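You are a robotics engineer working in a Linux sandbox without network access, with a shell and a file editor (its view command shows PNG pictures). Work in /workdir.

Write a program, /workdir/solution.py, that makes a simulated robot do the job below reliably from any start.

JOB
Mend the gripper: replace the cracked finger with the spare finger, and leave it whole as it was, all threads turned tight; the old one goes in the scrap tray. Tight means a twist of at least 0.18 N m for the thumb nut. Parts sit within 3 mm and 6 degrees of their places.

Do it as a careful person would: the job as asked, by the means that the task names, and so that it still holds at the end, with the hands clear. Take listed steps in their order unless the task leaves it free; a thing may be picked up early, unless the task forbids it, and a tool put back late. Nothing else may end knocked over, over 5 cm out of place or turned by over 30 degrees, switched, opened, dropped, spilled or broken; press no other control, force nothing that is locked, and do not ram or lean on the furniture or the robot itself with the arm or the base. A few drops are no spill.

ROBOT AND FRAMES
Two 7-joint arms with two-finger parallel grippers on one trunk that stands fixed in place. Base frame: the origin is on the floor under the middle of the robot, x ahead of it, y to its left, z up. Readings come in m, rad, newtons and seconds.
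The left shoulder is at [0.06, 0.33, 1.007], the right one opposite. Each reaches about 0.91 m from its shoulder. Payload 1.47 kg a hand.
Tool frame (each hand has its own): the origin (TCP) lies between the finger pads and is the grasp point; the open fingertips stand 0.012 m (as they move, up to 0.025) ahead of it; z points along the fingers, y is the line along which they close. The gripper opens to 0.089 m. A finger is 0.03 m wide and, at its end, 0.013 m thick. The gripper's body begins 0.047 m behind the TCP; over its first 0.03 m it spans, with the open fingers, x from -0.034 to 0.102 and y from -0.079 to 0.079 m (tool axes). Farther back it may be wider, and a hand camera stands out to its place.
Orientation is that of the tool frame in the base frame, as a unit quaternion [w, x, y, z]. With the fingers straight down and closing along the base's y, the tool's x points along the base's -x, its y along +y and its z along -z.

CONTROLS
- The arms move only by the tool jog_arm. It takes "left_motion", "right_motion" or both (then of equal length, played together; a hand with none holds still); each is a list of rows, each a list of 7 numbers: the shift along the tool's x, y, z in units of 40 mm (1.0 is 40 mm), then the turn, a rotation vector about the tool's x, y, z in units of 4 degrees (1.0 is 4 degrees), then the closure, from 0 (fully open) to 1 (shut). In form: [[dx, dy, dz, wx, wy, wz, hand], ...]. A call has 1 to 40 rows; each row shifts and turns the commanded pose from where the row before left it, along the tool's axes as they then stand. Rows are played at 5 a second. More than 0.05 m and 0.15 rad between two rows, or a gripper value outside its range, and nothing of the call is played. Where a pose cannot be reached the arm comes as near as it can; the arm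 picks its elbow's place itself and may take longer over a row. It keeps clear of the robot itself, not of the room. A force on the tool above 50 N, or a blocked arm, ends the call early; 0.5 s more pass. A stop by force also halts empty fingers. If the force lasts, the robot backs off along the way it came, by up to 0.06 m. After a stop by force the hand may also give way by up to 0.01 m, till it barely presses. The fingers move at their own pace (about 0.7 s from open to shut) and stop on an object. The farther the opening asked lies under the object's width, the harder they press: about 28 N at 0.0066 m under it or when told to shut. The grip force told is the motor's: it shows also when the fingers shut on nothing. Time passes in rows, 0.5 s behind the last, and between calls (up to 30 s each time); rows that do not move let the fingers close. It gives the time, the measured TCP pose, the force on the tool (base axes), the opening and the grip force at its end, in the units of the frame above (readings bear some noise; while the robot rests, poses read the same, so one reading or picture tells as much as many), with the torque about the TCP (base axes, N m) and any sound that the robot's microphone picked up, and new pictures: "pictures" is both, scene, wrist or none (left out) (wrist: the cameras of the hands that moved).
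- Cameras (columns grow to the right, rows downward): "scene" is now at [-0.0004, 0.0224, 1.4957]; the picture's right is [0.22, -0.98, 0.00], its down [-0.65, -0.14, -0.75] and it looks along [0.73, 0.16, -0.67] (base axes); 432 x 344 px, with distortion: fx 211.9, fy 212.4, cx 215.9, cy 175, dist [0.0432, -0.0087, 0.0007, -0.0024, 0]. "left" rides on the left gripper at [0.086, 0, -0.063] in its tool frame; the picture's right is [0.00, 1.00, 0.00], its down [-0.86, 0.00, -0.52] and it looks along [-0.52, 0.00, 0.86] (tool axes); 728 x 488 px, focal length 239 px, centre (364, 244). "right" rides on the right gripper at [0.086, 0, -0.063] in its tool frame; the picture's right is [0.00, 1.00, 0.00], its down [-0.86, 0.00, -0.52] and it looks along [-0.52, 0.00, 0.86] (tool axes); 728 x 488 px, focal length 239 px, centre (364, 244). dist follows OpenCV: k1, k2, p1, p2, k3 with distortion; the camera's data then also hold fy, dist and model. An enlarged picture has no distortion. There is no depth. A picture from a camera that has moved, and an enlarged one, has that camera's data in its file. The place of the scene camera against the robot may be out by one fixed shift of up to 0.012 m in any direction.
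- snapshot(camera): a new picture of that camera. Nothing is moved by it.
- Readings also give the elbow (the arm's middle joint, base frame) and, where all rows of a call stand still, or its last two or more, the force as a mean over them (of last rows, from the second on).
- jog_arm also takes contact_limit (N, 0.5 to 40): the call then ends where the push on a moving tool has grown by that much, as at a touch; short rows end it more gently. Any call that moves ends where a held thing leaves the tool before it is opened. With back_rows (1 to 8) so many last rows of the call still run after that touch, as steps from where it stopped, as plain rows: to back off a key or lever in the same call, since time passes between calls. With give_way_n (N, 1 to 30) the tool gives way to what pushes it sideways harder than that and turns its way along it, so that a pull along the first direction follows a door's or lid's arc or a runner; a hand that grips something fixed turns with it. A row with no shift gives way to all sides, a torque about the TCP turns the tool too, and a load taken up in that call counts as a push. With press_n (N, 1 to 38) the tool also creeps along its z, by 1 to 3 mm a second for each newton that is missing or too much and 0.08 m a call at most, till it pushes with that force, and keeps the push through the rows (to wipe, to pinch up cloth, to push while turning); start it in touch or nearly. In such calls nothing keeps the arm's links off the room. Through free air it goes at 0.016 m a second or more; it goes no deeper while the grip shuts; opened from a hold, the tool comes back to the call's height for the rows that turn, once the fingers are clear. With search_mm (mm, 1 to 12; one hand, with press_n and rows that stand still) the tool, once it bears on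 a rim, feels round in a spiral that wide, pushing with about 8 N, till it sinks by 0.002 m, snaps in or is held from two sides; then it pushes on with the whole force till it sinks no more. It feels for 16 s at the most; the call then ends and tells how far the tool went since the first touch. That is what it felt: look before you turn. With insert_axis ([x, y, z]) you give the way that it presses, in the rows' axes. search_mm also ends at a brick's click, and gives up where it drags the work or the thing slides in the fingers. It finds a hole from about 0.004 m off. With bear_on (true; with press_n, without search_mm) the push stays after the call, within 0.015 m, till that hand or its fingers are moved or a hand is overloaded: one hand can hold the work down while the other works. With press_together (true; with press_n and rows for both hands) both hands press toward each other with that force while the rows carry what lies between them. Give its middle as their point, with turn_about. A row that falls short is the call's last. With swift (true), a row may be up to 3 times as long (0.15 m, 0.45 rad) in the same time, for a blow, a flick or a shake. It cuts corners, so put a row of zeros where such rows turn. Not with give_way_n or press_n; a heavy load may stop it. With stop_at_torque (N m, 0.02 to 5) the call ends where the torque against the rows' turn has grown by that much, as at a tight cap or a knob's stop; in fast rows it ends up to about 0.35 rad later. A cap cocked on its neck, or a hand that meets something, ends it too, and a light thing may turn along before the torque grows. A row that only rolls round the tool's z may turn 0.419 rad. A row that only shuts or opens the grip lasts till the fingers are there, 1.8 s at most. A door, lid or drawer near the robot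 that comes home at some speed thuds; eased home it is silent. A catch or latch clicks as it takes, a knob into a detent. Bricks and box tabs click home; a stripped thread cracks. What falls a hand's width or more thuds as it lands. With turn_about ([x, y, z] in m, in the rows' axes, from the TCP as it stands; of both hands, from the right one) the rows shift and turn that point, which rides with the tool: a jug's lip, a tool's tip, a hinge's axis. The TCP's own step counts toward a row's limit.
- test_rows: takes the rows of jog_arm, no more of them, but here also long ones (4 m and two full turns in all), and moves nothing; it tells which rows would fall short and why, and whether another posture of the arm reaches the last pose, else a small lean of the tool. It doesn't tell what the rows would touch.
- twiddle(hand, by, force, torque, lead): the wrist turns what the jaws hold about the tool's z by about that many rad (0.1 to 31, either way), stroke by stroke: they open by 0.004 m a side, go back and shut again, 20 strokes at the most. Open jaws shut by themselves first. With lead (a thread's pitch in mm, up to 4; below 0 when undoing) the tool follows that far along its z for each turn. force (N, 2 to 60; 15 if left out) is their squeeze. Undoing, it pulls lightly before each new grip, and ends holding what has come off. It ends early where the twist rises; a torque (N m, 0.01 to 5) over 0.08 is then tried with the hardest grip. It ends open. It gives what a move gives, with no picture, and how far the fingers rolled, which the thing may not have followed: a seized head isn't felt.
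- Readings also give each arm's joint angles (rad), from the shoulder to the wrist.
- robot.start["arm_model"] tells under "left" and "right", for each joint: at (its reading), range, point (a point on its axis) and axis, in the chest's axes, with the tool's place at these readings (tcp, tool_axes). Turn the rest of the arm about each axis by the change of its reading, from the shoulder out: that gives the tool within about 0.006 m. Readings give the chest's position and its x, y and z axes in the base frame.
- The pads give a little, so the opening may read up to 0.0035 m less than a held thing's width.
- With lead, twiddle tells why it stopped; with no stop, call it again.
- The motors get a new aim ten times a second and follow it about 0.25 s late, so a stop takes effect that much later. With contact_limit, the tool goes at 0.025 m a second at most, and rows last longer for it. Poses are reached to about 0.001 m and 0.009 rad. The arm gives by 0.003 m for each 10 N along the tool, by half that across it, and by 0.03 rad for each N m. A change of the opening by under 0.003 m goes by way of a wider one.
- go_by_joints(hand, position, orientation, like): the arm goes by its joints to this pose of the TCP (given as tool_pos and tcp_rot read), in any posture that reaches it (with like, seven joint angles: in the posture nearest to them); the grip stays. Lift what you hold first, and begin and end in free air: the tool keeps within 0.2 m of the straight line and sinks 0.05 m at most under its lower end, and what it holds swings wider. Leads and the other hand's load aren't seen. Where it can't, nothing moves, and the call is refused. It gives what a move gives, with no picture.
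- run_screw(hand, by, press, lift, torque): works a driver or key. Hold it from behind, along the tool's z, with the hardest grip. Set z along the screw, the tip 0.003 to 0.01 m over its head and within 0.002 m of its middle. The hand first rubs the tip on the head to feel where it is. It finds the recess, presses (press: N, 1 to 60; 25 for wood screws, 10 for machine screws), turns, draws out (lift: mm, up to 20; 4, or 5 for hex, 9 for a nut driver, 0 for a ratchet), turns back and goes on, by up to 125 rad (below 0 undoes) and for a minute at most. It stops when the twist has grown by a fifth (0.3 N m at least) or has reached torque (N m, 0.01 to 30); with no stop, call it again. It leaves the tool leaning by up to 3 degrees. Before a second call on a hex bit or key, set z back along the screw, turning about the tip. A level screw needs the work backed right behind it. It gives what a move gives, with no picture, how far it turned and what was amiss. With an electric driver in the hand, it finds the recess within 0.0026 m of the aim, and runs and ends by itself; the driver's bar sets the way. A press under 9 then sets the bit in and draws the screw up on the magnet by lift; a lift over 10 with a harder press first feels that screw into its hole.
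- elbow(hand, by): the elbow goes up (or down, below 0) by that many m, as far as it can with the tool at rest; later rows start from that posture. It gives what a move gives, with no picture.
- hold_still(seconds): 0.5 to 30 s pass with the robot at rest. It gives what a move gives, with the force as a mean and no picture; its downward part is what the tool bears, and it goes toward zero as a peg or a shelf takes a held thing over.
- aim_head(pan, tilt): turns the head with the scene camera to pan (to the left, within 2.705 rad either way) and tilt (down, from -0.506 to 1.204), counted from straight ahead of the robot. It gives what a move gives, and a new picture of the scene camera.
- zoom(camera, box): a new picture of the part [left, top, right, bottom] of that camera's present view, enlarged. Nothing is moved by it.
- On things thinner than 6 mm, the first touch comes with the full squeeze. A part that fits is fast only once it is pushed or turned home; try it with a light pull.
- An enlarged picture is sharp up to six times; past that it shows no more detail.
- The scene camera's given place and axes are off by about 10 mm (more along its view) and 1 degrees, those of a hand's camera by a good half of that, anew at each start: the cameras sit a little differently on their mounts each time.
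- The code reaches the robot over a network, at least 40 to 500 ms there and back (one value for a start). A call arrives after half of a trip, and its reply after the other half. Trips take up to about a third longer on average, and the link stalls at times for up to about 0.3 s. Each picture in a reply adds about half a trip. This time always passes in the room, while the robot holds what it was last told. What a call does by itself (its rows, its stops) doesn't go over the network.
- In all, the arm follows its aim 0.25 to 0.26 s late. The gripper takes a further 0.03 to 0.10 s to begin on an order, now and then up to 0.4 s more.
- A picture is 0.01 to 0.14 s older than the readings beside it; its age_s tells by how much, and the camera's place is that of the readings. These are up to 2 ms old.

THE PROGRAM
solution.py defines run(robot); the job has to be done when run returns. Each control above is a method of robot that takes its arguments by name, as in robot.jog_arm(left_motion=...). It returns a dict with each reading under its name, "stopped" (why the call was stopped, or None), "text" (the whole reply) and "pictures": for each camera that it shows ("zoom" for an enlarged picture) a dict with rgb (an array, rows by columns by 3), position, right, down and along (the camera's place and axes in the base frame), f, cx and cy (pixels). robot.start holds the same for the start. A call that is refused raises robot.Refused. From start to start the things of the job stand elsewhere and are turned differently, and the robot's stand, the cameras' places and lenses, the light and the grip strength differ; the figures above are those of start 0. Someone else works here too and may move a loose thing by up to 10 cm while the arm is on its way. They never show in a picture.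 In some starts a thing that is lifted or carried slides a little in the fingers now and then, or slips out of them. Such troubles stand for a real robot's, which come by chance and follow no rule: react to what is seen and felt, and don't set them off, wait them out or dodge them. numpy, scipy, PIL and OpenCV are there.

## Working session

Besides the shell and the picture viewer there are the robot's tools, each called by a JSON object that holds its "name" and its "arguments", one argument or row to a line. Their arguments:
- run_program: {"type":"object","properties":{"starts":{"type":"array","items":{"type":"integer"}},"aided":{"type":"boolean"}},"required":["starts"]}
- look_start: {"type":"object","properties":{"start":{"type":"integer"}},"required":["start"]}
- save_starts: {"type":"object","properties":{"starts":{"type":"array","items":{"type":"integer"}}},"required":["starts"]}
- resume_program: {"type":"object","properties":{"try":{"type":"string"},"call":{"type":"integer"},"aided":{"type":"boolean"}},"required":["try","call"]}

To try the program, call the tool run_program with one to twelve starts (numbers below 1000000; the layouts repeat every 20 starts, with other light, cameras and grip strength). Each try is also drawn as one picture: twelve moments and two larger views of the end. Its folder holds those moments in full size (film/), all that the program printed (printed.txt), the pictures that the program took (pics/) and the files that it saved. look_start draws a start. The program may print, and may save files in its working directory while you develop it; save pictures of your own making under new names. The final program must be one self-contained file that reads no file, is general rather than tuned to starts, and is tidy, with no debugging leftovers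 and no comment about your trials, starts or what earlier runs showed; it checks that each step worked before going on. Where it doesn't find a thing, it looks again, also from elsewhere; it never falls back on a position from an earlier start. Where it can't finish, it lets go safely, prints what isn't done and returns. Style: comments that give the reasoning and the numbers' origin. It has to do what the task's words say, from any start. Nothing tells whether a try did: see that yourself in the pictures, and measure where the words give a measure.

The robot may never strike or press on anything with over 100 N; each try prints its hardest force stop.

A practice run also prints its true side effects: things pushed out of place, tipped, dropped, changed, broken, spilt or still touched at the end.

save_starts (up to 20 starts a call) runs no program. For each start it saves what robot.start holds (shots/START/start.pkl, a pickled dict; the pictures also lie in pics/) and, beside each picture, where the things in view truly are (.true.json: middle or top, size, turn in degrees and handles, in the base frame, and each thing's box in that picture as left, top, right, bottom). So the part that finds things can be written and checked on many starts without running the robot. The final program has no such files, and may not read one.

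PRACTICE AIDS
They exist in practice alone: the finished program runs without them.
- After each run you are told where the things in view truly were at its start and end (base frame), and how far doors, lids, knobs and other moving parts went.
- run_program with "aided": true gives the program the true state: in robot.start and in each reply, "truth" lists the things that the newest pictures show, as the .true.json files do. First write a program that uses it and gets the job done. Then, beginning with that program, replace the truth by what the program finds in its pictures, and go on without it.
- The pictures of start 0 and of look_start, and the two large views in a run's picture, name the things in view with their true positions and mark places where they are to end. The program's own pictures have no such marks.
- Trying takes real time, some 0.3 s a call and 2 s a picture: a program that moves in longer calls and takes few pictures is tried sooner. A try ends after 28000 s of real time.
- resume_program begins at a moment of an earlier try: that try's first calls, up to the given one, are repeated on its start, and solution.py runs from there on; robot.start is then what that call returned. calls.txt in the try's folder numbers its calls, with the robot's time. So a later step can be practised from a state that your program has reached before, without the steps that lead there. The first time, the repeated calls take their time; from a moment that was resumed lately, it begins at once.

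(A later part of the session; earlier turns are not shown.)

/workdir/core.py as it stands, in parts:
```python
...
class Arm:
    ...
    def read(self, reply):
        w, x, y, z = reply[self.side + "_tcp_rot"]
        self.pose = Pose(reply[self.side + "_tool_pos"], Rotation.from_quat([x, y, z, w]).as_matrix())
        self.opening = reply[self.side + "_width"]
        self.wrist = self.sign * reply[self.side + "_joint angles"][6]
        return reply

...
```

```bash
cd /workdir && python3 summ.py runs/048_start5024 | cut -c1-400; cat runs/048_start5024/printed.txt | tail -20; wc -l runs/048_start5024/log.txt
```

```text
048_start5024 590 none@12:spa tw-14 tw-14 tw-9.off  RECOVER@44 none@50:thu none@54:thu tilt@62:thu180 P:colR tilt@75:thu180 P:craL tilt@103:thu180 DRAG@103 OFF@109 [-0.1 0.2 5.1] 0.004 OFF@110 [ 3.1 -1.2 4.7] 0.01 OFF@112 [-1.6 2.1 -7.6] 0.011 tilt@114:thu180 tilt@115:thu180 P:thuL/23 tilt@120:thu180 tilt@124:thu180 none@127:col none@129:spa tilt@130:thu96 tilt@134:thu90 P:thuR/12 tilt@139:thu90 P
Searching, as the thumb nut slipped out.
Searching, as the collar slipped out.
The gripper is mended.
508 runs/048_start5024/log.txt
```

{"name": "run_program", "arguments": {
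  "starts": [6000,6001,6002,6003,6004,6005,6006,6007,6008,6009,6010,6011],
  "aided": false
}}

```text
start 6000: the program ran to its end; ended at 594 s after 188 calls; force stops 0; side effects: none; picture: runs/049_start6000/film.png
truly, at the start (base frame, m): orange finger middle [0.621, 0.136, 0.794], turned -90.0 degrees; clamp collar middle [0.657, 0.136, 0.804], turned -90.0 degrees; spare finger middle [0.54, -0.102, 0.746], turned -169.0 degrees; clamp collar middle [0.657, 0.064, 0.804], turned -90.0 degrees; thumb nut middle [0.657, 0.136, 0.817], turned -90.0 degrees; thumb nut middle [0.657, 0.064, 0.817], turned -90.0 degrees; cracked finger middle [0.621, 0.064, 0.794], turned -90.0 degrees; scrap tray top [0.66, 0.34, 0.744], turned 90.0 degrees; scrap tray middle [0.66, 0.34, 0.754], turned -90.0 degrees
truly, at the end (base frame, m): orange finger middle [0.621, 0.136, 0.794], turned -90.0 degrees; clamp collar middle [0.657, 0.136, 0.804], turned -90.0 degrees; spare finger middle [0.621, 0.064, 0.794], turned -91.0 degrees; clamp collar middle [0.658, 0.064, 0.804], turned -110.0 degrees; thumb nut middle [0.657, 0.136, 0.817], turned -90.0 degrees; thumb nut middle [0.657, 0.064, 0.817], turned 143.0 degrees; cracked finger middle [0.664, 0.336, 0.75], turned -87.0 degrees; scrap tray top [0.66, 0.34, 0.744], turned 90.0 degrees; scrap tray middle [0.66, 0.34, 0.754], turned -90.0 degrees
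The gripper is mended.

start 6001: the program ran to its end; ended at 603 s after 197 calls; force stops 0; side effects: none; picture: runs/049_start6001/film.png
truly, at the start (base frame, m): orange finger middle [0.62, 0.136, 0.794], turned -90.0 degrees; clamp collar middle [0.657, 0.136, 0.804], turned -90.0 degrees; spare finger middle [0.68, -0.135, 0.746], turned 57.0 degrees; clamp collar middle [0.657, 0.064, 0.804], turned -90.0 degrees; thumb nut middle [0.657, 0.136, 0.817], turned -90.0 degrees; thumb nut middle [0.657, 0.064, 0.817], turned -90.0 degrees; cracked finger middle [0.62, 0.064, 0.794], turned -90.0 degrees; scrap tray top [0.66, 0.34, 0.744], turned 90.0 degrees
truly, at the end (base frame, m): orange finger middle [0.62, 0.136, 0.794], turned -90.0 degrees; spare finger middle [0.621, 0.064, 0.794], turned -89.0 degrees; clamp collar middle [0.657, 0.064, 0.804], turned -135.0 degrees; thumb nut middle [0.657, 0.136, 0.817], turned -90.0 degrees; thumb nut middle [0.657, 0.064, 0.817], turned 126.0 degrees; cracked finger middle [0.66, 0.342, 0.75], turned -90.0 degrees; scrap tray top [0.66, 0.34, 0.744], turned 90.0 degrees; scrap tray middle [0.66, 0.34, 0.754], turned -90.0 degrees
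The gripper is mended.

start 6002: the program ran to its end; ended at 616 s after 205 calls; force stops 0; side effects: none; picture: runs/049_start6002/film.png
truly, at the start (base frame, m): orange finger middle [0.62, 0.036, 0.794], turned -90.0 degrees; clamp collar middle [0.657, 0.036, 0.804], turned -90.0 degrees; spare finger middle [0.603, -0.207, 0.746], turned 105.0 degrees; clamp collar middle [0.657, -0.036, 0.804], turned -90.0 degrees; thumb nut middle [0.657, 0.036, 0.817], turned -90.0 degrees; thumb nut middle [0.657, -0.036, 0.817], turned -90.0 degrees; cracked finger middle [0.621, -0.036, 0.794], turned -90.0 degrees; scrap tray top [0.66, 0.24, 0.744], turned 90.0 degrees
truly, at the end (base frame, m): orange finger middle [0.62, 0.036, 0.794], turned -90.0 degrees; spare finger middle [0.621, -0.036, 0.794], turned -90.0 degrees; clamp collar middle [0.657, -0.036, 0.804], turned -137.0 degrees; thumb nut middle [0.657, 0.036, 0.817], turned -90.0 degrees; thumb nut middle [0.657, -0.036, 0.817], turned -73.0 degrees; cracked finger middle [0.66, 0.239, 0.75], turned -90.0 degrees; scrap tray top [0.66, 0.24, 0.744], turned 90.0 degrees; scrap tray middle [0.66, 0.24, 0.754], turned -90.0 degrees
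The gripper is mended.

start 6003: the program ran to its end; ended at 590 s after 183 calls; force stops 0; side effects: none; picture: runs/049_start6003/film.png
truly, at the start (base frame, m): orange finger middle [0.67, 0.036, 0.794], turned -90.0 degrees; clamp collar middle [0.707, 0.036, 0.804], turned -90.0 degrees; spare finger middle [0.672, -0.227, 0.746], turned -73.0 degrees; clamp collar middle [0.707, -0.036, 0.804], turned -90.0 degrees; thumb nut middle [0.707, 0.036, 0.817], turned -90.0 degrees; thumb nut middle [0.707, -0.036, 0.817], turned -90.0 degrees; cracked finger middle [0.671, -0.036, 0.794], turned -90.0 degrees; scrap tray top [0.649, 0.121, 0.744], turned -19.0 degrees; scrap tray middle [0.649, 0.121, 0.754], turned 161.0 degrees
truly, at the end (base frame, m): orange finger middle [0.67, 0.036, 0.794], turned -90.0 degrees; spare finger middle [0.671, -0.036, 0.794], turned -90.0 degrees; clamp collar middle [0.706, -0.035, 0.804], turned -70.0 degrees; thumb nut middle [0.707, 0.036, 0.817], turned -90.0 degrees; thumb nut middle [0.707, -0.036, 0.817], turned -138.0 degrees; cracked finger middle [0.65, 0.12, 0.75], turned 159.0 degrees; scrap tray top [0.649, 0.121, 0.744], turned -19.0 degrees
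The gripper is mended.

start 6004: the program ran to its end; ended at 600 s after 199 calls; force stops 0; side effects: none; picture: runs/049_start6004/film.png
truly, at the start (base frame, m): orange finger middle [0.67, 0.036, 0.794], turned -90.0 degrees; clamp collar middle [0.707, 0.036, 0.804], turned -90.0 degrees; spare finger middle [0.651, -0.196, 0.746], turned 121.0 degrees; clamp collar middle [0.707, -0.036, 0.804], turned -90.0 degrees; thumb nut middle [0.707, 0.036, 0.817], turned -90.0 degrees; thumb nut middle [0.707, -0.036, 0.817], turned -90.0 degrees; cracked finger middle [0.671, -0.036, 0.794], turned -90.0 degrees; scrap tray top [0.71, 0.24, 0.744], turned 90.0 degrees
truly, at the end (base frame, m): orange finger middle [0.67, 0.036, 0.794], turned -90.0 degrees; spare finger middle [0.671, -0.036, 0.794], turned -90.0 degrees; clamp collar middle [0.707, -0.035, 0.804], turned -93.0 degrees; thumb nut middle [0.707, 0.036, 0.817], turned -90.0 degrees; thumb nut middle [0.707, -0.036, 0.817], turned 141.0 degrees; cracked finger middle [0.712, 0.232, 0.75], turned 96.0 degrees; scrap tray top [0.71, 0.24, 0.744], turned 90.0 degrees
Searching, as the cracked finger slipped out.
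The gripper is mended.

start 6005: the program ran to its end; ended at 610 s after 171 calls; force stops 0; side effects: none; picture: runs/049_start6005/film.png
truly, at the start (base frame, m): orange finger middle [0.413, 0.464, 0.794], turned -45.0 degrees; clamp collar middle [0.439, 0.49, 0.804], turned -45.0 degrees; spare finger middle [0.643, 0.377, 0.746], turned -144.0 degrees; clamp collar middle [0.49, 0.439, 0.804], turned -45.0 degrees; thumb nut middle [0.439, 0.49, 0.817], turned -45.0 degrees; thumb nut middle [0.49, 0.439, 0.817], turned -45.0 degrees; cracked finger middle [0.464, 0.413, 0.794], turned -45.0 degrees; scrap tray top [0.379, 0.396, 0.744], turned -134.0 degrees; scrap tray middle [0.379, 0.396, 0.754], turned 46.0 degrees; leaflet middle [0.667, 0.721, 0.873], turned -53.0 degrees
truly, at the end (base frame, m): orange finger middle [0.413, 0.464, 0.794], turned -45.0 degrees; clamp collar middle [0.439, 0.49, 0.804], turned -45.0 degrees; spare finger middle [0.465, 0.414, 0.794], turned -45.0 degrees; clamp collar middle [0.489, 0.439, 0.804], turned -81.0 degrees; thumb nut middle [0.439, 0.49, 0.817], turned -45.0 degrees; thumb nut middle [0.49, 0.439, 0.817], turned -166.0 degrees; cracked finger middle [0.369, 0.389, 0.75], turned -132.0 degrees; scrap tray top [0.379, 0.396, 0.744], turned -134.0 degrees; scrap tray middle [0.379, 0.396, 0.754], turned 46.0 degrees
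The gripper is mended.

start 6006: the program ran to its end; ended at 588 s after 199 calls; force stops 0; side effects: none; picture: runs/049_start6006/film.png
truly, at the start (base frame, m): orange finger middle [0.449, 0.429, 0.794], turned -45.0 degrees; clamp collar middle [0.474, 0.455, 0.804], turned -45.0 degrees; spare finger middle [0.574, 0.222, 0.746], turned 162.0 degrees; clamp collar middle [0.525, 0.404, 0.804], turned -45.0 degrees; thumb nut middle [0.474, 0.455, 0.817], turned -45.0 degrees; thumb nut middle [0.525, 0.404, 0.817], turned -45.0 degrees; cracked finger middle [0.5, 0.378, 0.794], turned -45.0 degrees; scrap tray top [0.429, 0.36, 0.744], turned 26.0 degrees; scrap tray middle [0.429, 0.36, 0.754], turned -154.0 degrees; leaflet middle [0.67, 0.68, 0.873], turned -56.0 degrees
truly, at the end (base frame, m): orange finger middle [0.449, 0.429, 0.794], turned -45.0 degrees; clamp collar middle [0.474, 0.455, 0.804], turned -45.0 degrees; spare finger middle [0.5, 0.378, 0.794], turned -45.0 degrees; clamp collar middle [0.525, 0.405, 0.804], turned -76.0 degrees; thumb nut middle [0.474, 0.455, 0.817], turned -45.0 degrees; thumb nut middle [0.525, 0.404, 0.817], turned -154.0 degrees; cracked finger middle [0.422, 0.349, 0.75], turned -139.0 degrees; scrap tray top [0.429, 0.36, 0.744], turned 26.0 degrees; scrap tray middle [0.429, 0.36, 0.754], turned -154.0 degrees
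The gripper is mended.

start 6007: the program ran to its end; ended at 563 s after 170 calls; force stops 0; side effects: none; picture: runs/049_start6007/film.png
truly, at the start (base frame, m): orange finger middle [0.62, 0.036, 0.794], turned -90.0 degrees; clamp collar middle [0.657, 0.036, 0.804], turned -90.0 degrees; spare finger middle [0.616, -0.16, 0.746], turned -157.0 degrees; clamp collar middle [0.657, -0.036, 0.804], turned -90.0 degrees; thumb nut middle [0.657, 0.036, 0.817], turned -90.0 degrees; thumb nut middle [0.657, -0.036, 0.817], turned -90.0 degrees; cracked finger middle [0.621, -0.036, 0.794], turned -90.0 degrees; scrap tray top [0.572, 0.096, 0.744], turned 169.0 degrees; scrap tray middle [0.572, 0.096, 0.754], turned -11.0 degrees
truly, at the end (base frame, m): orange finger middle [0.62, 0.036, 0.794], turned -90.0 degrees; clamp collar middle [0.657, 0.036, 0.804], turned -90.0 degrees; spare finger middle [0.621, -0.036, 0.794], turned -90.0 degrees; clamp collar middle [0.658, -0.036, 0.804], turned -45.0 degrees; thumb nut middle [0.657, 0.036, 0.817], turned -90.0 degrees; thumb nut middle [0.657, -0.036, 0.817], turned -34.0 degrees; cracked finger middle [0.574, 0.097, 0.75], turned -41.0 degrees; scrap tray top [0.572, 0.096, 0.744], turned 169.0 degrees
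The gripper is mended.

start 6008: the program ran to its end; ended at 638 s after 206 calls; force stops 0; side effects: none; picture: runs/049_start6008/film.png
truly, at the start (base frame, m): orange finger middle [0.621, 0.036, 0.794], turned -90.0 degrees; clamp collar middle [0.657, 0.036, 0.804], turned -90.0 degrees; spare finger middle [0.737, -0.186, 0.746], turned 130.0 degrees; clamp collar middle [0.657, -0.036, 0.804], turned -90.0 degrees; thumb nut middle [0.657, 0.036, 0.817], turned -90.0 degrees; thumb nut middle [0.657, -0.036, 0.817], turned -90.0 degrees; cracked finger middle [0.621, -0.036, 0.794], turned -90.0 degrees; scrap tray top [0.66, 0.24, 0.744], turned 90.0 degrees; scrap tray middle [0.66, 0.24, 0.754], turned -90.0 degrees
truly, at the end (base frame, m): orange finger middle [0.621, 0.036, 0.794], turned -90.0 degrees; spare finger middle [0.62, -0.036, 0.794], turned -90.0 degrees; clamp collar middle [0.656, -0.036, 0.804], turned -71.0 degrees; thumb nut middle [0.657, 0.036, 0.817], turned -90.0 degrees; thumb nut middle [0.657, -0.036, 0.817], turned -120.0 degrees; cracked finger middle [0.663, 0.237, 0.75], turned -90.0 degrees; scrap tray top [0.66, 0.24, 0.744], turned 90.0 degrees; scrap tray middle [0.66, 0.24, 0.754], turned -90.0 degrees
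The gripper is mended.

start 6009: the program ran to its end; ended at 615 s after 190 calls; force stops 0; side effects: none; picture: runs/049_start6009/film.png
truly, at the start (base frame, m): orange finger middle [0.62, 0.036, 0.794], turned -90.0 degrees; clamp collar middle [0.657, 0.036, 0.804], turned -90.0 degrees; spare finger middle [0.718, -0.199, 0.746], turned 125.0 degrees; clamp collar middle [0.657, -0.036, 0.804], turned -90.0 degrees; thumb nut middle [0.657, 0.036, 0.817], turned -90.0 degrees; thumb nut middle [0.657, -0.036, 0.817], turned -90.0 degrees; cracked finger middle [0.621, -0.036, 0.794], turned -90.0 degrees; scrap tray top [0.66, 0.24, 0.744], turned 90.0 degrees; scrap tray middle [0.66, 0.24, 0.754], turned -90.0 degrees
truly, at the end (base frame, m): orange finger middle [0.62, 0.036, 0.794], turned -90.0 degrees; spare finger middle [0.621, -0.035, 0.794], turned -91.0 degrees; clamp collar middle [0.657, -0.035, 0.804], turned -72.0 degrees; thumb nut middle [0.657, 0.036, 0.817], turned -90.0 degrees; thumb nut middle [0.657, -0.036, 0.817], turned -91.0 degrees; cracked finger middle [0.661, 0.24, 0.75], turned -90.0 degrees; scrap tray top [0.66, 0.24, 0.744], turned 90.0 degrees; scrap tray middle [0.66, 0.24, 0.754], turned -90.0 degrees
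The gripper is mended.

start 6010: the program ran to its end; ended at 610 s after 177 calls; force stops 0; side effects: none; picture: runs/049_start6010/film.png
truly, at the start (base frame, m): orange finger middle [0.621, 0.036, 0.794], turned -90.0 degrees; clamp collar middle [0.657, 0.036, 0.804], turned -90.0 degrees; spare finger middle [0.596, -0.26, 0.746], turned -83.0 degrees; clamp collar middle [0.657, -0.036, 0.804], turned -90.0 degrees; thumb nut middle [0.657, 0.036, 0.817], turned -90.0 degrees; thumb nut middle [0.657, -0.036, 0.817], turned -90.0 degrees; cracked finger middle [0.621, -0.036, 0.794], turned -90.0 degrees; scrap tray top [0.66, 0.24, 0.744], turned 90.0 degrees; scrap tray middle [0.66, 0.24, 0.754], turned -90.0 degrees
truly, at the end (base frame, m): orange finger middle [0.621, 0.036, 0.794], turned -90.0 degrees; spare finger middle [0.62, -0.036, 0.794], turned -90.0 degrees; clamp collar middle [0.656, -0.036, 0.804], turned -93.0 degrees; thumb nut middle [0.657, 0.036, 0.817], turned -90.0 degrees; thumb nut middle [0.657, -0.036, 0.817], turned -84.0 degrees; cracked finger middle [0.661, 0.24, 0.75], turned -90.0 degrees; scrap tray top [0.66, 0.24, 0.744], turned 90.0 degrees; scrap tray middle [0.66, 0.24, 0.754], turned -90.0 degrees
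The gripper is mended.

start 6011: the program ran to its end; ended at 619 s after 186 calls; force stops 0; side effects: none; picture: runs/049_start6011/film.png
truly, at the start (base frame, m): orange finger middle [0.671, 0.036, 0.794], turned -90.0 degrees; clamp collar middle [0.707, 0.036, 0.804], turned -90.0 degrees; spare finger middle [0.584, -0.113, 0.746], turned -107.0 degrees; clamp collar middle [0.707, -0.036, 0.804], turned -90.0 degrees; thumb nut middle [0.707, 0.036, 0.817], turned -90.0 degrees; thumb nut middle [0.707, -0.036, 0.817], turned -90.0 degrees; cracked finger middle [0.671, -0.036, 0.794], turned -90.0 degrees; scrap tray top [0.71, 0.24, 0.744], turned 90.0 degrees
truly, at the end (base frame, m): orange finger middle [0.671, 0.036, 0.794], turned -90.0 degrees; spare finger middle [0.671, -0.036, 0.794], turned -90.0 degrees; clamp collar middle [0.708, -0.036, 0.804], turned -88.0 degrees; thumb nut middle [0.707, -0.036, 0.817], turned -135.0 degrees; cracked finger middle [0.711, 0.241, 0.75], turned -90.0 degrees; scrap tray top [0.71, 0.24, 0.744], turned 90.0 degrees
The gripper is mended.
```

View /workdir/runs/049_start6004/film.png

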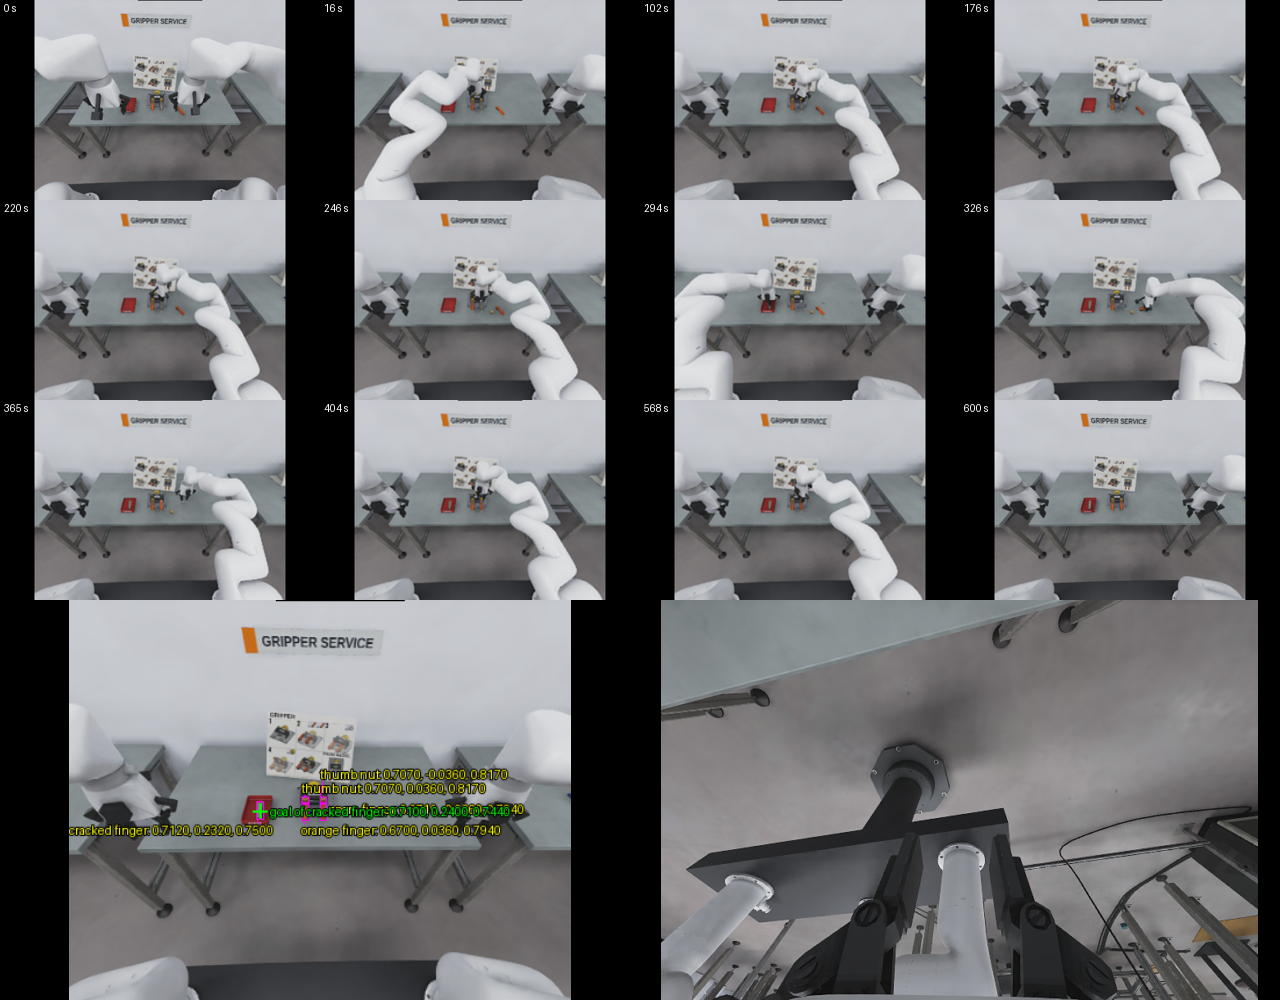

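{"name": "run_program", "arguments": {
  "starts": [6012,6013,6014,6015,6016,6017,6018,6019],
  "aided": false
}}

```text
start 6012: the program ran to its end; ended at 410 s after 116 calls; force stops 0; side effects: none; picture: runs/050_start6012/film.png
truly, at the start (base frame, m): orange finger middle [0.62, 0.086, 0.794], turned -90.0 degrees; clamp collar middle [0.657, 0.086, 0.804], turned -90.0 degrees; spare finger middle [0.574, -0.115, 0.746], turned -42.0 degrees; clamp collar middle [0.657, 0.014, 0.804], turned -90.0 degrees; thumb nut middle [0.657, 0.086, 0.817], turned -90.0 degrees; thumb nut middle [0.657, 0.014, 0.817], turned -90.0 degrees; cracked finger middle [0.62, 0.014, 0.794], turned -90.0 degrees; scrap tray top [0.66, 0.29, 0.744], turned 90.0 degrees
truly, at the end (base frame, m): orange finger middle [0.62, 0.086, 0.794], turned -90.0 degrees; clamp collar middle [0.657, 0.086, 0.804], turned -90.0 degrees; spare finger middle [0.62, 0.014, 0.794], turned -90.0 degrees; clamp collar middle [0.579, 0.072, 0.744], turned -77.0 degrees; thumb nut middle [0.657, 0.086, 0.817], turned -90.0 degrees; thumb nut middle [0.557, -0.048, 0.749], turned 159.0 degrees; cracked finger middle [0.666, 0.29, 0.75], turned -90.0 degrees; scrap tray top [0.66, 0.29, 0.744], turned 90.0 degrees; scrap tray middle [0.66, 0.29, 0.754], turned -90.0 degrees
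Stopped, as the collar lies where no hand can get at it.
Stopped, as the collar lies where no hand can get at it.
Not done: put the collar on; put the thumb nut on; turn the thumb nut tight.

start 6013: the program ran to its end; ended at 595 s after 205 calls; force stops 0; side effects: none; picture: runs/050_start6013/film.png
truly, at the start (base frame, m): orange finger middle [0.621, -0.064, 0.794], turned -90.0 degrees; clamp collar middle [0.657, -0.064, 0.804], turned -90.0 degrees; spare finger middle [0.552, -0.017, 0.746], turned 14.0 degrees; clamp collar middle [0.657, -0.136, 0.804], turned -90.0 degrees; thumb nut middle [0.657, -0.064, 0.817], turned -90.0 degrees; thumb nut middle [0.657, -0.136, 0.817], turned -90.0 degrees; cracked finger middle [0.621, -0.136, 0.794], turned -90.0 degrees; scrap tray top [0.66, 0.14, 0.744], turned 90.0 degrees; scrap tray middle [0.66, 0.14, 0.754], turned -90.0 degrees
truly, at the end (base frame, m): orange finger middle [0.621, -0.064, 0.794], turned -90.0 degrees; spare finger middle [0.621, -0.136, 0.794], turned -90.0 degrees; clamp collar middle [0.657, -0.136, 0.804], turned -106.0 degrees; thumb nut middle [0.657, -0.064, 0.817], turned -90.0 degrees; thumb nut middle [0.657, -0.136, 0.817], turned 161.0 degrees; cracked finger middle [0.663, 0.139, 0.75], turned -91.0 degrees; scrap tray top [0.66, 0.14, 0.744], turned 90.0 degrees
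The gripper is mended.

start 6014: the program ran to its end; ended at 629 s after 220 calls; force stops 0; side effects: none; picture: runs/050_start6014/film.png
truly, at the start (base frame, m): orange finger middle [0.62, 0.036, 0.794], turned -90.0 degrees; clamp collar middle [0.657, 0.036, 0.804], turned -90.0 degrees; spare finger middle [0.701, -0.208, 0.746], turned 104.0 degrees; clamp collar middle [0.657, -0.036, 0.804], turned -90.0 degrees; thumb nut middle [0.657, 0.036, 0.817], turned -90.0 degrees; thumb nut middle [0.657, -0.036, 0.817], turned -90.0 degrees; cracked finger middle [0.621, -0.036, 0.794], turned -90.0 degrees; scrap tray top [0.66, 0.24, 0.744], turned 90.0 degrees
truly, at the end (base frame, m): orange finger middle [0.62, 0.036, 0.794], turned -90.0 degrees; spare finger middle [0.621, -0.036, 0.794], turned -90.0 degrees; clamp collar middle [0.658, -0.036, 0.804], turned -81.0 degrees; thumb nut middle [0.657, 0.036, 0.817], turned -90.0 degrees; thumb nut middle [0.657, -0.036, 0.817], turned 178.0 degrees; cracked finger middle [0.663, 0.244, 0.75], turned -119.0 degrees; scrap tray top [0.66, 0.24, 0.744], turned 90.0 degrees; scrap tray middle [0.66, 0.24, 0.754], turned -90.0 degrees
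The gripper is mended.

start 6015: the program ran to its end; ended at 615 s after 215 calls; force stops 0; side effects: none; picture: runs/050_start6015/film.png
truly, at the start (base frame, m): orange finger middle [0.62, 0.136, 0.794], turned -90.0 degrees; clamp collar middle [0.657, 0.136, 0.804], turned -90.0 degrees; spare finger middle [0.621, -0.16, 0.746], turned 76.0 degrees; clamp collar middle [0.657, 0.064, 0.804], turned -90.0 degrees; thumb nut middle [0.657, 0.136, 0.817], turned -90.0 degrees; thumb nut middle [0.657, 0.064, 0.817], turned -90.0 degrees; cracked finger middle [0.62, 0.064, 0.794], turned -90.0 degrees; scrap tray top [0.538, 0.062, 0.744], turned 1.0 degrees; scrap tray middle [0.538, 0.062, 0.754], turned -179.0 degrees
truly, at the end (base frame, m): orange finger middle [0.62, 0.136, 0.794], turned -90.0 degrees; spare finger middle [0.621, 0.064, 0.794], turned -89.0 degrees; clamp collar middle [0.657, 0.064, 0.804], turned -134.0 degrees; thumb nut middle [0.657, 0.136, 0.817], turned -90.0 degrees; thumb nut middle [0.657, 0.064, 0.817], turned -150.0 degrees; cracked finger middle [0.539, 0.064, 0.75], turned 3.0 degrees; scrap tray top [0.538, 0.062, 0.744], turned 1.0 degrees
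The gripper is mended.

start 6016: the program ran to its end; ended at 578 s after 194 calls; force stops 0; side effects: none; picture: runs/050_start6016/film.png
truly, at the start (base frame, m): orange finger middle [0.464, -0.413, 0.794], turned -135.0 degrees; clamp collar middle [0.49, -0.439, 0.804], turned -135.0 degrees; spare finger middle [0.425, -0.362, 0.746], turned 147.0 degrees; clamp collar middle [0.439, -0.49, 0.804], turned -135.0 degrees; thumb nut middle [0.49, -0.439, 0.817], turned -135.0 degrees; thumb nut middle [0.439, -0.49, 0.817], turned -135.0 degrees; cracked finger middle [0.413, -0.464, 0.794], turned -135.0 degrees; scrap tray top [0.636, -0.297, 0.744], turned 45.0 degrees
truly, at the end (base frame, m): orange finger middle [0.464, -0.413, 0.794], turned -135.0 degrees; clamp collar middle [0.49, -0.439, 0.804], turned -135.0 degrees; spare finger middle [0.414, -0.464, 0.794], turned -135.0 degrees; clamp collar middle [0.439, -0.49, 0.804], turned -156.0 degrees; thumb nut middle [0.49, -0.439, 0.817], turned -135.0 degrees; thumb nut middle [0.439, -0.49, 0.817], turned -180.0 degrees; cracked finger middle [0.64, -0.294, 0.75], turned -134.0 degrees; scrap tray top [0.641, -0.293, 0.744], turned 45.0 degrees; scrap tray middle [0.641, -0.293, 0.754], turned -135.0 degrees
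The gripper is mended.

start 6017: the program ran to its end; ended at 605 s after 195 calls; force stops 0; side effects: none; picture: runs/050_start6017/film.png
truly, at the start (base frame, m): orange finger middle [0.62, 0.036, 0.794], turned -90.0 degrees; clamp collar middle [0.657, 0.036, 0.804], turned -90.0 degrees; spare finger middle [0.56, -0.244, 0.746], turned -147.0 degrees; clamp collar middle [0.657, -0.036, 0.804], turned -90.0 degrees; thumb nut middle [0.657, 0.036, 0.817], turned -90.0 degrees; thumb nut middle [0.657, -0.036, 0.817], turned -90.0 degrees; cracked finger middle [0.621, -0.036, 0.794], turned -90.0 degrees; scrap tray top [0.66, 0.24, 0.744], turned 90.0 degrees; scrap tray middle [0.66, 0.24, 0.754], turned -90.0 degrees
truly, at the end (base frame, m): orange finger middle [0.62, 0.036, 0.794], turned -90.0 degrees; spare finger middle [0.62, -0.036, 0.794], turned -90.0 degrees; clamp collar middle [0.658, -0.036, 0.804], turned -93.0 degrees; thumb nut middle [0.657, 0.036, 0.817], turned -90.0 degrees; thumb nut middle [0.657, -0.036, 0.817], turned -105.0 degrees; cracked finger middle [0.662, 0.237, 0.75], turned -91.0 degrees; scrap tray top [0.66, 0.236, 0.744], turned 89.0 degrees; scrap tray middle [0.66, 0.236, 0.754], turned -91.0 degrees
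The gripper is mended.

start 6018: the program ran to its end; ended at 665 s after 204 calls; force stops 0; side effects: none; picture: runs/050_start6018/film.png
truly, at the start (base frame, m): orange finger middle [0.62, 0.036, 0.794], turned -90.0 degrees; clamp collar middle [0.657, 0.036, 0.804], turned -90.0 degrees; spare finger middle [0.672, -0.193, 0.746], turned 80.0 degrees; clamp collar middle [0.657, -0.036, 0.804], turned -90.0 degrees; thumb nut middle [0.657, 0.036, 0.817], turned -90.0 degrees; thumb nut middle [0.657, -0.036, 0.817], turned -90.0 degrees; cracked finger middle [0.621, -0.036, 0.794], turned -90.0 degrees; scrap tray top [0.66, 0.24, 0.744], turned 90.0 degrees; scrap tray middle [0.66, 0.24, 0.754], turned -90.0 degrees
truly, at the end (base frame, m): orange finger middle [0.62, 0.036, 0.794], turned -90.0 degrees; spare finger middle [0.621, -0.036, 0.794], turned -90.0 degrees; clamp collar middle [0.657, -0.035, 0.804], turned -23.0 degrees; thumb nut middle [0.657, -0.036, 0.817], turned -172.0 degrees; cracked finger middle [0.662, 0.241, 0.75], turned -90.0 degrees; scrap tray top [0.66, 0.24, 0.744], turned 90.0 degrees; scrap tray middle [0.66, 0.24, 0.754], turned -90.0 degrees
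The gripper is mended.

start 6019: the program ran to its end; ended at 596 s after 174 calls; force stops 0; side effects: none; picture: runs/050_start6019/film.png
truly, at the start (base frame, m): orange finger middle [0.62, 0.036, 0.794], turned -90.0 degrees; clamp collar middle [0.657, 0.036, 0.804], turned -90.0 degrees; spare finger middle [0.698, -0.152, 0.746], turned -111.0 degrees; clamp collar middle [0.657, -0.036, 0.804], turned -90.0 degrees; thumb nut middle [0.657, 0.036, 0.817], turned -90.0 degrees; thumb nut middle [0.657, -0.036, 0.817], turned -90.0 degrees; cracked finger middle [0.621, -0.036, 0.794], turned -90.0 degrees; scrap tray top [0.66, 0.24, 0.744], turned 90.0 degrees; scrap tray middle [0.66, 0.24, 0.754], turned -90.0 degrees
truly, at the end (base frame, m): orange finger middle [0.62, 0.036, 0.794], turned -90.0 degrees; spare finger middle [0.62, -0.036, 0.794], turned -90.0 degrees; clamp collar middle [0.657, -0.036, 0.804], turned -94.0 degrees; thumb nut middle [0.657, 0.036, 0.817], turned -90.0 degrees; thumb nut middle [0.657, -0.036, 0.817], turned -164.0 degrees; cracked finger middle [0.663, 0.239, 0.75], turned -88.0 degrees; scrap tray top [0.66, 0.24, 0.744], turned 90.0 degrees; scrap tray middle [0.66, 0.24, 0.754], turned -90.0 degrees
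The gripper is mended.
```

```bash
cd /workdir && ls runs/050_start6012 runs/050_start6012/film && ls runs/050_start6012/pics | tail -30 && tail -50 runs/050_start6012/calls.txt | cut -c1-170
```

```text
runs/050_start6012:
calls.txt
film
film.png
pics
printed.txt
solution.py

runs/050_start6012/film:
00_0s.png
01_19s.png
02_31s.png
03_98s.png
04_174s.png
05_225s.png
06_252s.png
07_280s.png
08_312s.png
09_330s.png
10_372s.png
11_410s.png
095_zoom.json
095_zoom.png
096_left.json
096_left.png
102_zoom.json
102_zoom.png
106_zoom.json
106_zoom.png
109_zoom.json
109_zoom.png
110_zoom.json
110_zoom.png
113_zoom.json
113_zoom.png
114_zoom.json
114_zoom.png
117_zoom.json
117_zoom.png
118_zoom.json
118_zoom.png
124_zoom.json
124_zoom.png
125_left.json
125_left.png
126_zoom.json
126_zoom.png
128_zoom.json
128_zoom.png
133_zoom.json
133_zoom.png
67 294.5 s jog_arm
68 294.9 s zoom
69 295.6 s zoom
70 301.1 s jog_arm
71 302.6 s jog_arm
72 307.1 s jog_arm
73 307.6 s zoom
74 312.2 s jog_arm
75 312.6 s snapshot
76 313.9 s zoom
77 318.9 s jog_arm
78 320.4 s jog_arm
79 321.7 s jog_arm
80 322.2 s zoom
81 322.9 s snapshot
82 328.7 s jog_arm
83 330.0 s go_by_joints
84 331.7 s jog_arm
85 337.2 s jog_arm
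86 337.7 s zoom
87 342.9 s jog_arm
88 344.6 s jog_arm
89 346.5 s jog_arm
90 347.0 s zoom
91 350.5 s jog_arm
92 350.9 s zoom
93 351.6 s zoom
94 357.8 s jog_arm
95 359.2 s hold_still
96 359.6 s zoom
97 360.3 s zoom
98 362.1 s jog_arm
99 363.2 s jog_arm
100 363.7 s zoom
101 364.6 s zoom
102 371.5 s jog_arm
103 373.0 s go_by_joints
104 374.3 s jog_arm
105 379.7 s jog_arm
106 380.2 s zoom
107 381.0 s snapshot
108 381.9 s zoom
109 385.7 s jog_arm
110 386.1 s zoom
111 393.9 s jog_arm
112 395.1 s go_by_joints
113 400.9 s jog_arm
114 401.4 s zoom
115 408.8 s jog_arm
116 409.9 s go_by_joints
```

```bash
cd /workdir && cat devtail.py | head -150; cat p.sh; cat mont.py
```

```text
# ======== development logging
import time as _time, traceback as _tb
np.set_printoptions(precision=1, suppress=True, linewidth=220)
_LOG = []; _N = [0]; _T = [0.0]; _J = [None]; _Z = [0]; _TRUTH = [None]
def _log(*a):
    with open('log.txt', 'a') as f: f.write(f'[{_N[0]:3d} {_T[0]:6.1f}] ' + ' '.join(str(x) for x in a) + '\n')
def _P(p):
    if p is None: return 'None'
    j = _J[0]
    if j and j.side: p = j.stud.inverse() @ p
    return f'{p.p*1e3} y{np.degrees(p.yaw):.1f} t{np.degrees(p.tilt):.1f}'
class _Robot:
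    def __init__(s, r):
        s._r = r; s.start = r.start; s.Refused = r.Refused
        if 'left' not in r.start['pictures'] or 'right' not in r.start['pictures']:
            s.start = dict(r.hold_still(seconds=0.5)); s.start['pictures'] = {k: r.snapshot(camera=k)['pictures'][k] for k in ('left', 'right', 'scene')}
    def __getattr__(s, name):
        def call(**kw):
            r = getattr(s._r, name)(**kw); _N[0] += 1; _T[0] = r.get('time_s', _T[0])
            _Z[0] += name == 'zoom'
            if r.get('truth'): _TRUTH[0] = r['truth']
            if name in ('jog_arm', 'twiddle', 'go_by_joints', 'elbow'):
                side = kw.get('hand') or ('left' if 'left_motion' in kw else 'right')
                w, x, y, z = r[side + '_tcp_rot']; P = Pose(r[side + '_tool_pos'], Rotation.from_quat([x, y, z, w]).as_matrix())
                o = {k: (len(v) if 'motion' in k else v) for k, v in kw.items() if k not in ('pictures', 'hand', 'insert_axis', 'position', 'orientation', 'like')}
                ex = [l for l in r['text'].split('\n') if not l.startswith(('left_', 'right_', 'chest', 'head', 'time', 'stopped', 'left joints', 'right joints'))]
                _log(' ', name[:3], side[0], *[f'{k[:2]}={v:.3g}' for k, v in o.items()], _P(P), 'F', np.round(r[side + '_force']).astype(int),
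                     'w', round(r[side + '_width'] * 1e3, 1), 'q', np.array(r[side + '_joint angles']), (r['stopped'] or '').replace('the force on the tool changed by as much as was asked','TOUCH')[:150].split('; the commanded')[0], *ex)
            return r
        return call
def _wrap(cls, name, show=None):
    f = getattr(cls, name)
    def g(s, *a, **k):
        nm = [getattr(x, 'name', getattr(x, 'side', x if isinstance(x, (str, float)) else '')) for x in a]
        if show is None: _log('>', name, *nm)
        r = f(s, *a, **k)
        if show: _log('=', name, *nm, show(s, a, r))
        return r
    setattr(cls, name, g)
for _n in ('pick', 'place', 'deliver', 'bring', 'find', 'recover', 'drag_out', 'unscrew', 'tighten'): _wrap(Job, _n)
_wrap(Job, 'nut_rise', lambda s, a, r: r and round(r * 1e3, 2))
_wrap(Job, 'plan_grasp', lambda s, a, r: f'{r[0].side} {_P(r[1])} open {r[3]:.3f}' if r else 'None')
_wrap(Arm, 'wiggle_down')
_move = Arm.move
def _m(s, *goals, **k):
    ok = _move(s, *goals, **k); d, a = s.pose.apart(goals[-1])
    if ok and (d > 0.0045 or a > 0.04): _log('= OFF', (s.pose.p - goals[-1].p) * 1e3, round(a, 3))
    return ok
Arm.move = _m
_wrap(Job, 'inspect', lambda s, a, r: f'{r} {a[0].hold.p*1e3} pitch {np.degrees(np.arctan2(a[0].hold.R[0,2],-a[0].hold.R[2,2])):.1f}')
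_wrap(Arm, 'calibrate', lambda s, a, r: f'{s.side} {s.calibrated} {s.mount.p*1e3}')
_fit = fit_outline; _SH = []; _K = [0, 0]
import pickle as _pk
def fit_outline(view, outline, pose, doubt):
    p, sh = _fit(view, outline, pose, doubt); _SH.append(f'{sh:.2f}')
    _K[:] = [_N[0], _K[1] + 1 if _K[0] == _N[0] else 0]; tag = f'fit{_N[0]:03d}' + ('', 'b', 'c', 'd', 'e')[min(_K[1], 4)]
    im = view.rgb.clip(0, 255).astype(np.uint8)[..., ::-1].copy(); pts = facing(carried(outline, p), view.camera.p)[:, 0]
    for q, ok in zip(view.project(pts), view.shows(pts)):
        if abs(q).max() < 5000: cv2.circle(im, (int(q[0] * 4 - 2), int(q[1] * 4 - 2)), 5, (0, 255, 0) if ok else (255, 0, 255), -1, shift=2)
    cv2.putText(im, f'{sh:.2f}', (660, 20), 0, 0.6, (0, 0, 255), 2)
    cv2.imwrite(tag + '.jpg', im, [1, 80])
    _pk.dump(dict(cam=(view.camera.p, view.camera.R), f=view.f, c=view.centre, blockers=[(q.p, q.R, b) for q, b in view.blockers], guess=(pose.p, pose.R),
                  outline=outline.astype(np.float32), z=_Z[0], doubt=doubt), open(tag + '.pkl', 'wb'))
    return p, sh
def _shown(s, a, r):
    t = ' '.join(_SH[-14:]); del _SH[:]; return f'{t} {_P(r)}'
_wrap(Bench, 'measure', _shown)
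_wrap(Bench, 'spot_tray', _shown)
_sweep = sweep; _DUMP = True
def sweep(view, thing, *a):
    if _DUMP and not getattr(view, 'dumped', 0):
        view.dumped = 1
        _pk.dump(dict(cam=(view.camera.p, view.camera.R), f=view.f, c=view.centre, blockers=[(q.p, q.R, b) for q, b in view.blockers], name=thing.name, centre=a[1], reach=a[2],
                      png=cv2.imencode('.png', view.rgb.clip(0, 255).astype(np.uint8))[1]), open(f'sweep{_N[0]:03d}.pkl', 'wb'))
    for p, sc in _sweep(view, thing, *a):
        _SH.append(f's{sc:.2f}'); yield p, sc
_plaus = Bench.plausible
def _pl(s, view, part, pose):
    r = _plaus(s, view, part, pose)
    if not part.round: _SH.append(f'c{colour_fit(view, part.spots[:8], pose):.2f}/{colour_fit(view, part.spots, pose):.2f}{"+" if r else "-"}')
    return r
Bench.plausible = _pl
_init = Job.__init__
def _i(s, r): _init(s, r); _J[0] = s
Job.__init__ = _i
_run = run
def run(robot):
    try: _run(_Robot(robot))
    except Exception: _log(_tb.format_exc()); print(_tb.format_exc()[-600:])
    if _J[0] and _J[0].side: _log('stud', _J[0].stud.p * 1e3, np.degrees(_J[0].stud.yaw))
p () 
{ 
    awk -v a=$2 -v b=$3 '{n=substr($0,2,3)+0} n>=a&&n<=b' runs/$1/log.txt | cut -c1-${4:-175} | sed 's/^\(.....\).......\]/\1/; s/= measure //; s/  */ /g';
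    echo
}
import sys,cv2,numpy as np
def mont(out,files,cols=2,scale=1.0):
    ims=[cv2.imread(f) if isinstance(f,str) else f for f in files]
    H=max(i.shape[0] for i in ims);W=max(i.shape[1] for i in ims)
    o=[]
    for f,i in zip(files,ims):
        c=np.zeros((H,W,3),np.uint8);c[:i.shape[0],:i.shape[1]]=i
        if scale!=1: c=cv2.resize(c,None,fx=scale,fy=scale,interpolation=cv2.INTER_AREA)
        if isinstance(f,str): cv2.putText(c,f.split('/')[-1][:-4],(3,14),0,0.45,(255,255,0),1)
        o.append(c)
    while len(o)%cols: o.append(np.zeros_like(o[0]))
    cv2.imwrite(out,np.vstack([np.hstack(o[i:i+cols]) for i in range(0,len(o),cols)]))
if __name__=='__main__':
    mont('v/m.png',sys.argv[3:],int(sys.argv[1]),float(sys.argv[2]))
```

```bash
cd /workdir && cp solution.py solution_final_050.py && cp -r src src_ok050 && ls runs/050_start6012/pics/*.png | xargs -n1 basename | tr '\n' ' '; echo; grep -E "snapshot" runs/050_start6012/calls.txt | tr '\n' ';'; python3 mont.py 3 0.6 $(ls runs/050_start6012/pics/*_left.png runs/050_start6012/pics/*_right.png | sort | tail -12)
```

```text
000_left.png 000_right.png 000_scene.png 001_zoom.png 002_zoom.png 003_zoom.png 004_zoom.png 005_zoom.png 011_left.png 012_zoom.png 013_left.png 014_left.png 015_zoom.png 019_zoom.png 020_zoom.png 029_zoom.png 030_zoom.png 038_zoom.png 039_zoom.png 046_zoom.png 047_zoom.png 055_zoom.png 058_zoom.png 059_zoom.png 063_zoom.png 066_zoom.png 067_zoom.png 071_zoom.png 074_left.png 075_zoom.png 079_zoom.png 081_zoom.png 082_zoom.png 087_zoom.png 090_left.png 091_zoom.png 095_zoom.png 096_left.png 102_zoom.png 106_zoom.png 109_zoom.png 110_zoom.png 113_zoom.png 114_zoom.png 117_zoom.png 118_zoom.png 124_zoom.png 125_left.png 126_zoom.png 128_zoom.png 133_zoom.png 
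9 19.7 s snapshot;11 21.4 s snapshot;12 22.8 s snapshot;61 280.6 s snapshot;75 312.6 s snapshot;81 322.9 s snapshot;107 381.0 s snapshot;
```

View /workdir/v/m.png

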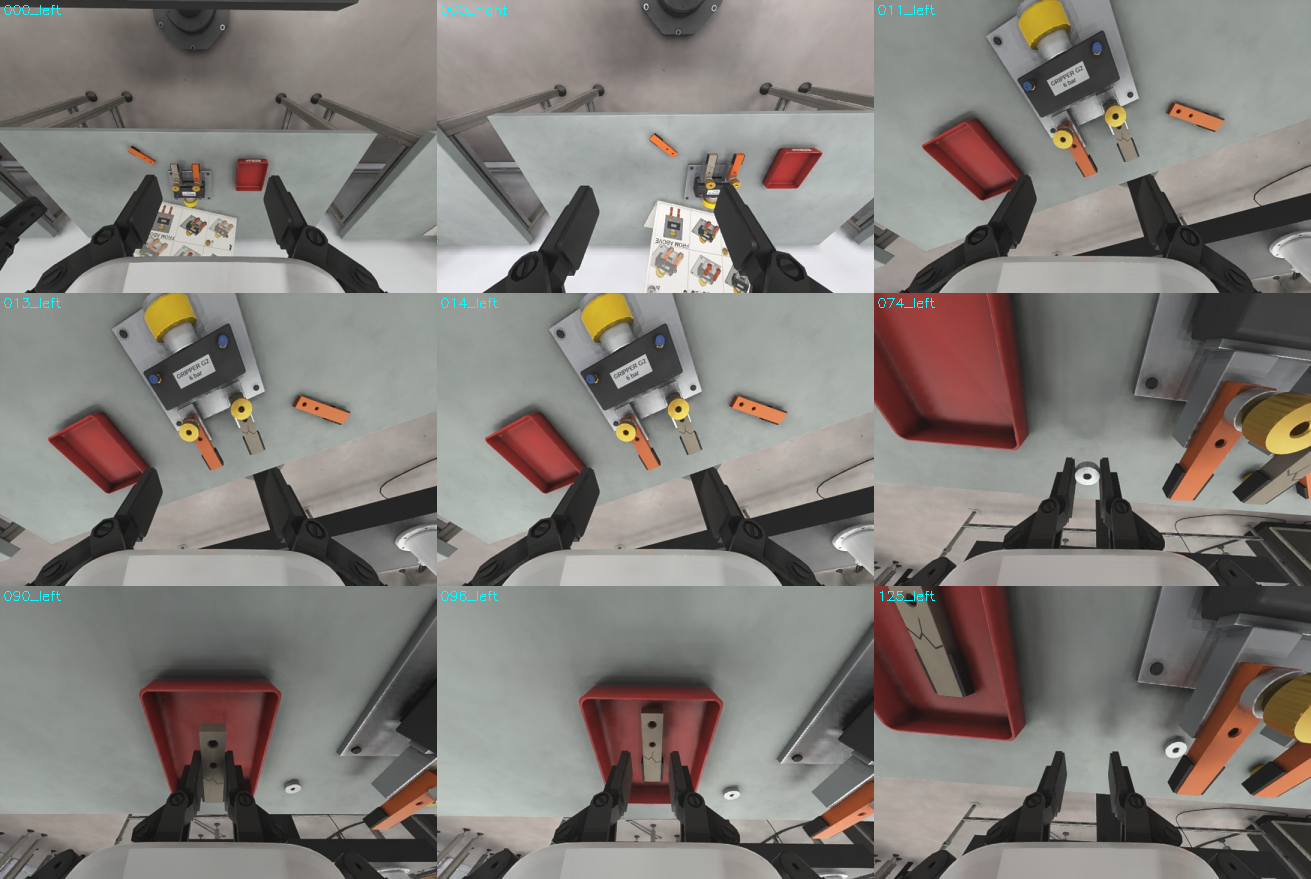

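```bash
cd /workdir && cat > moved.py <<'E'
import re,glob,numpy as np,sys
n=0;ev=[]
for d in sorted(glob.glob('runs/0*_start*')):
    k=int(d[5:8])
    if k<25: continue
    try: L=open(d+'/log.txt').read().split('\n')
    except: continue
    if not any('> tighten' in l for l in L) or not any('find scrap' in l for l in L[:40]): continue
    n+=1
    last={};clean={}
    for l in L:
        m=re.search(r'> (place|recover|drag_out)',l)
        if m: last={kk:v for kk,v in last.items() if kk!=cur}
        m=re.search(r'> (bring|pick) (thumb nut|collar|cracked finger|spare finger)',l)
        if m: cur=m.group(2)
        m=re.search(r'= measure \w+ (thumb nut|collar|spare finger).*\[\s*(-?[\d.]+)\s+(-?[\d.]+)\s+(-?[\d.]+)\s*\] y(\S+) t(\S+)',l)
        if m:
            p=np.array([float(m.group(i)) for i in (2,3,4)])
            nm=m.group(1)
            if abs(p[2])<4 and float(m.group(6))<5:
                if nm in last and np.linalg.norm(p-last[nm])>20: ev.append((d[5:],l[:5],nm,last[nm][:2].round(),p[:2].round(),round(np.linalg.norm(p-last[nm]))))
                last[nm]=p
            else: last.pop(nm,None)
print(n)
for e in ev: print(*e)
E
python3 moved.py
```

```text
110
029_start104 [ 72  spare finger [ -88. -180.] [ -17. -113.] 97
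035_start120 [ 95  spare finger [-109. -201.] [ -32. -253.] 93
035_start125 [113  collar [-100.  -86.] [ -78. -145.] 64
035_start126 [ 94  spare finger [-126. -180.] [ -93. -246.] 74
036_start137 [ 92  spare finger [ -76. -238.] [ -25. -284.] 68
036_start139 [114  collar [ -18. -185.] [ -37. -105.] 82
037_start2043 [128  thumb nut [   1. -105.] [-48. -32.] 88
037_start2046 [ 87  spare finger [-127. -180.] [-140. -225.] 47
037_start2053 [ 87  spare finger [-114.  154.] [-117.  253.] 99
037_start2059 [169  thumb nut [-79. -83.] [-144. -110.] 71
038_start3008 [167  thumb nut [ -40. -124.] [ -10. -165.] 51
039_start2042 [102  spare finger [ -91. -180.] [-120. -135.] 53
039_start3015 [114  spare finger [ -70. -215.] [-110. -184.] 50
039_start3019 [ 97  spare finger [  75. -128.] [ 127. -208.] 95
043_start5000 [124  thumb nut [ -22. -125.] [ -41. -176.] 55
043_start5007 [ 64  spare finger [-55. -91.] [ -27. -156.] 71
043_start5008 [160  collar [  20. -102.] [  56. -174.] 80
045_start5010 [146  thumb nut [   2. -125.] [  72. -157.] 77
048_start5013 [143  thumb nut [   1. -124.] [ -15. -182.] 60
048_start5015 [100  collar [-101. -126.] [-133. -189.] 71
048_start5019 [ 85  spare finger [  75. -130.] [ 140. -206.] 100
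```

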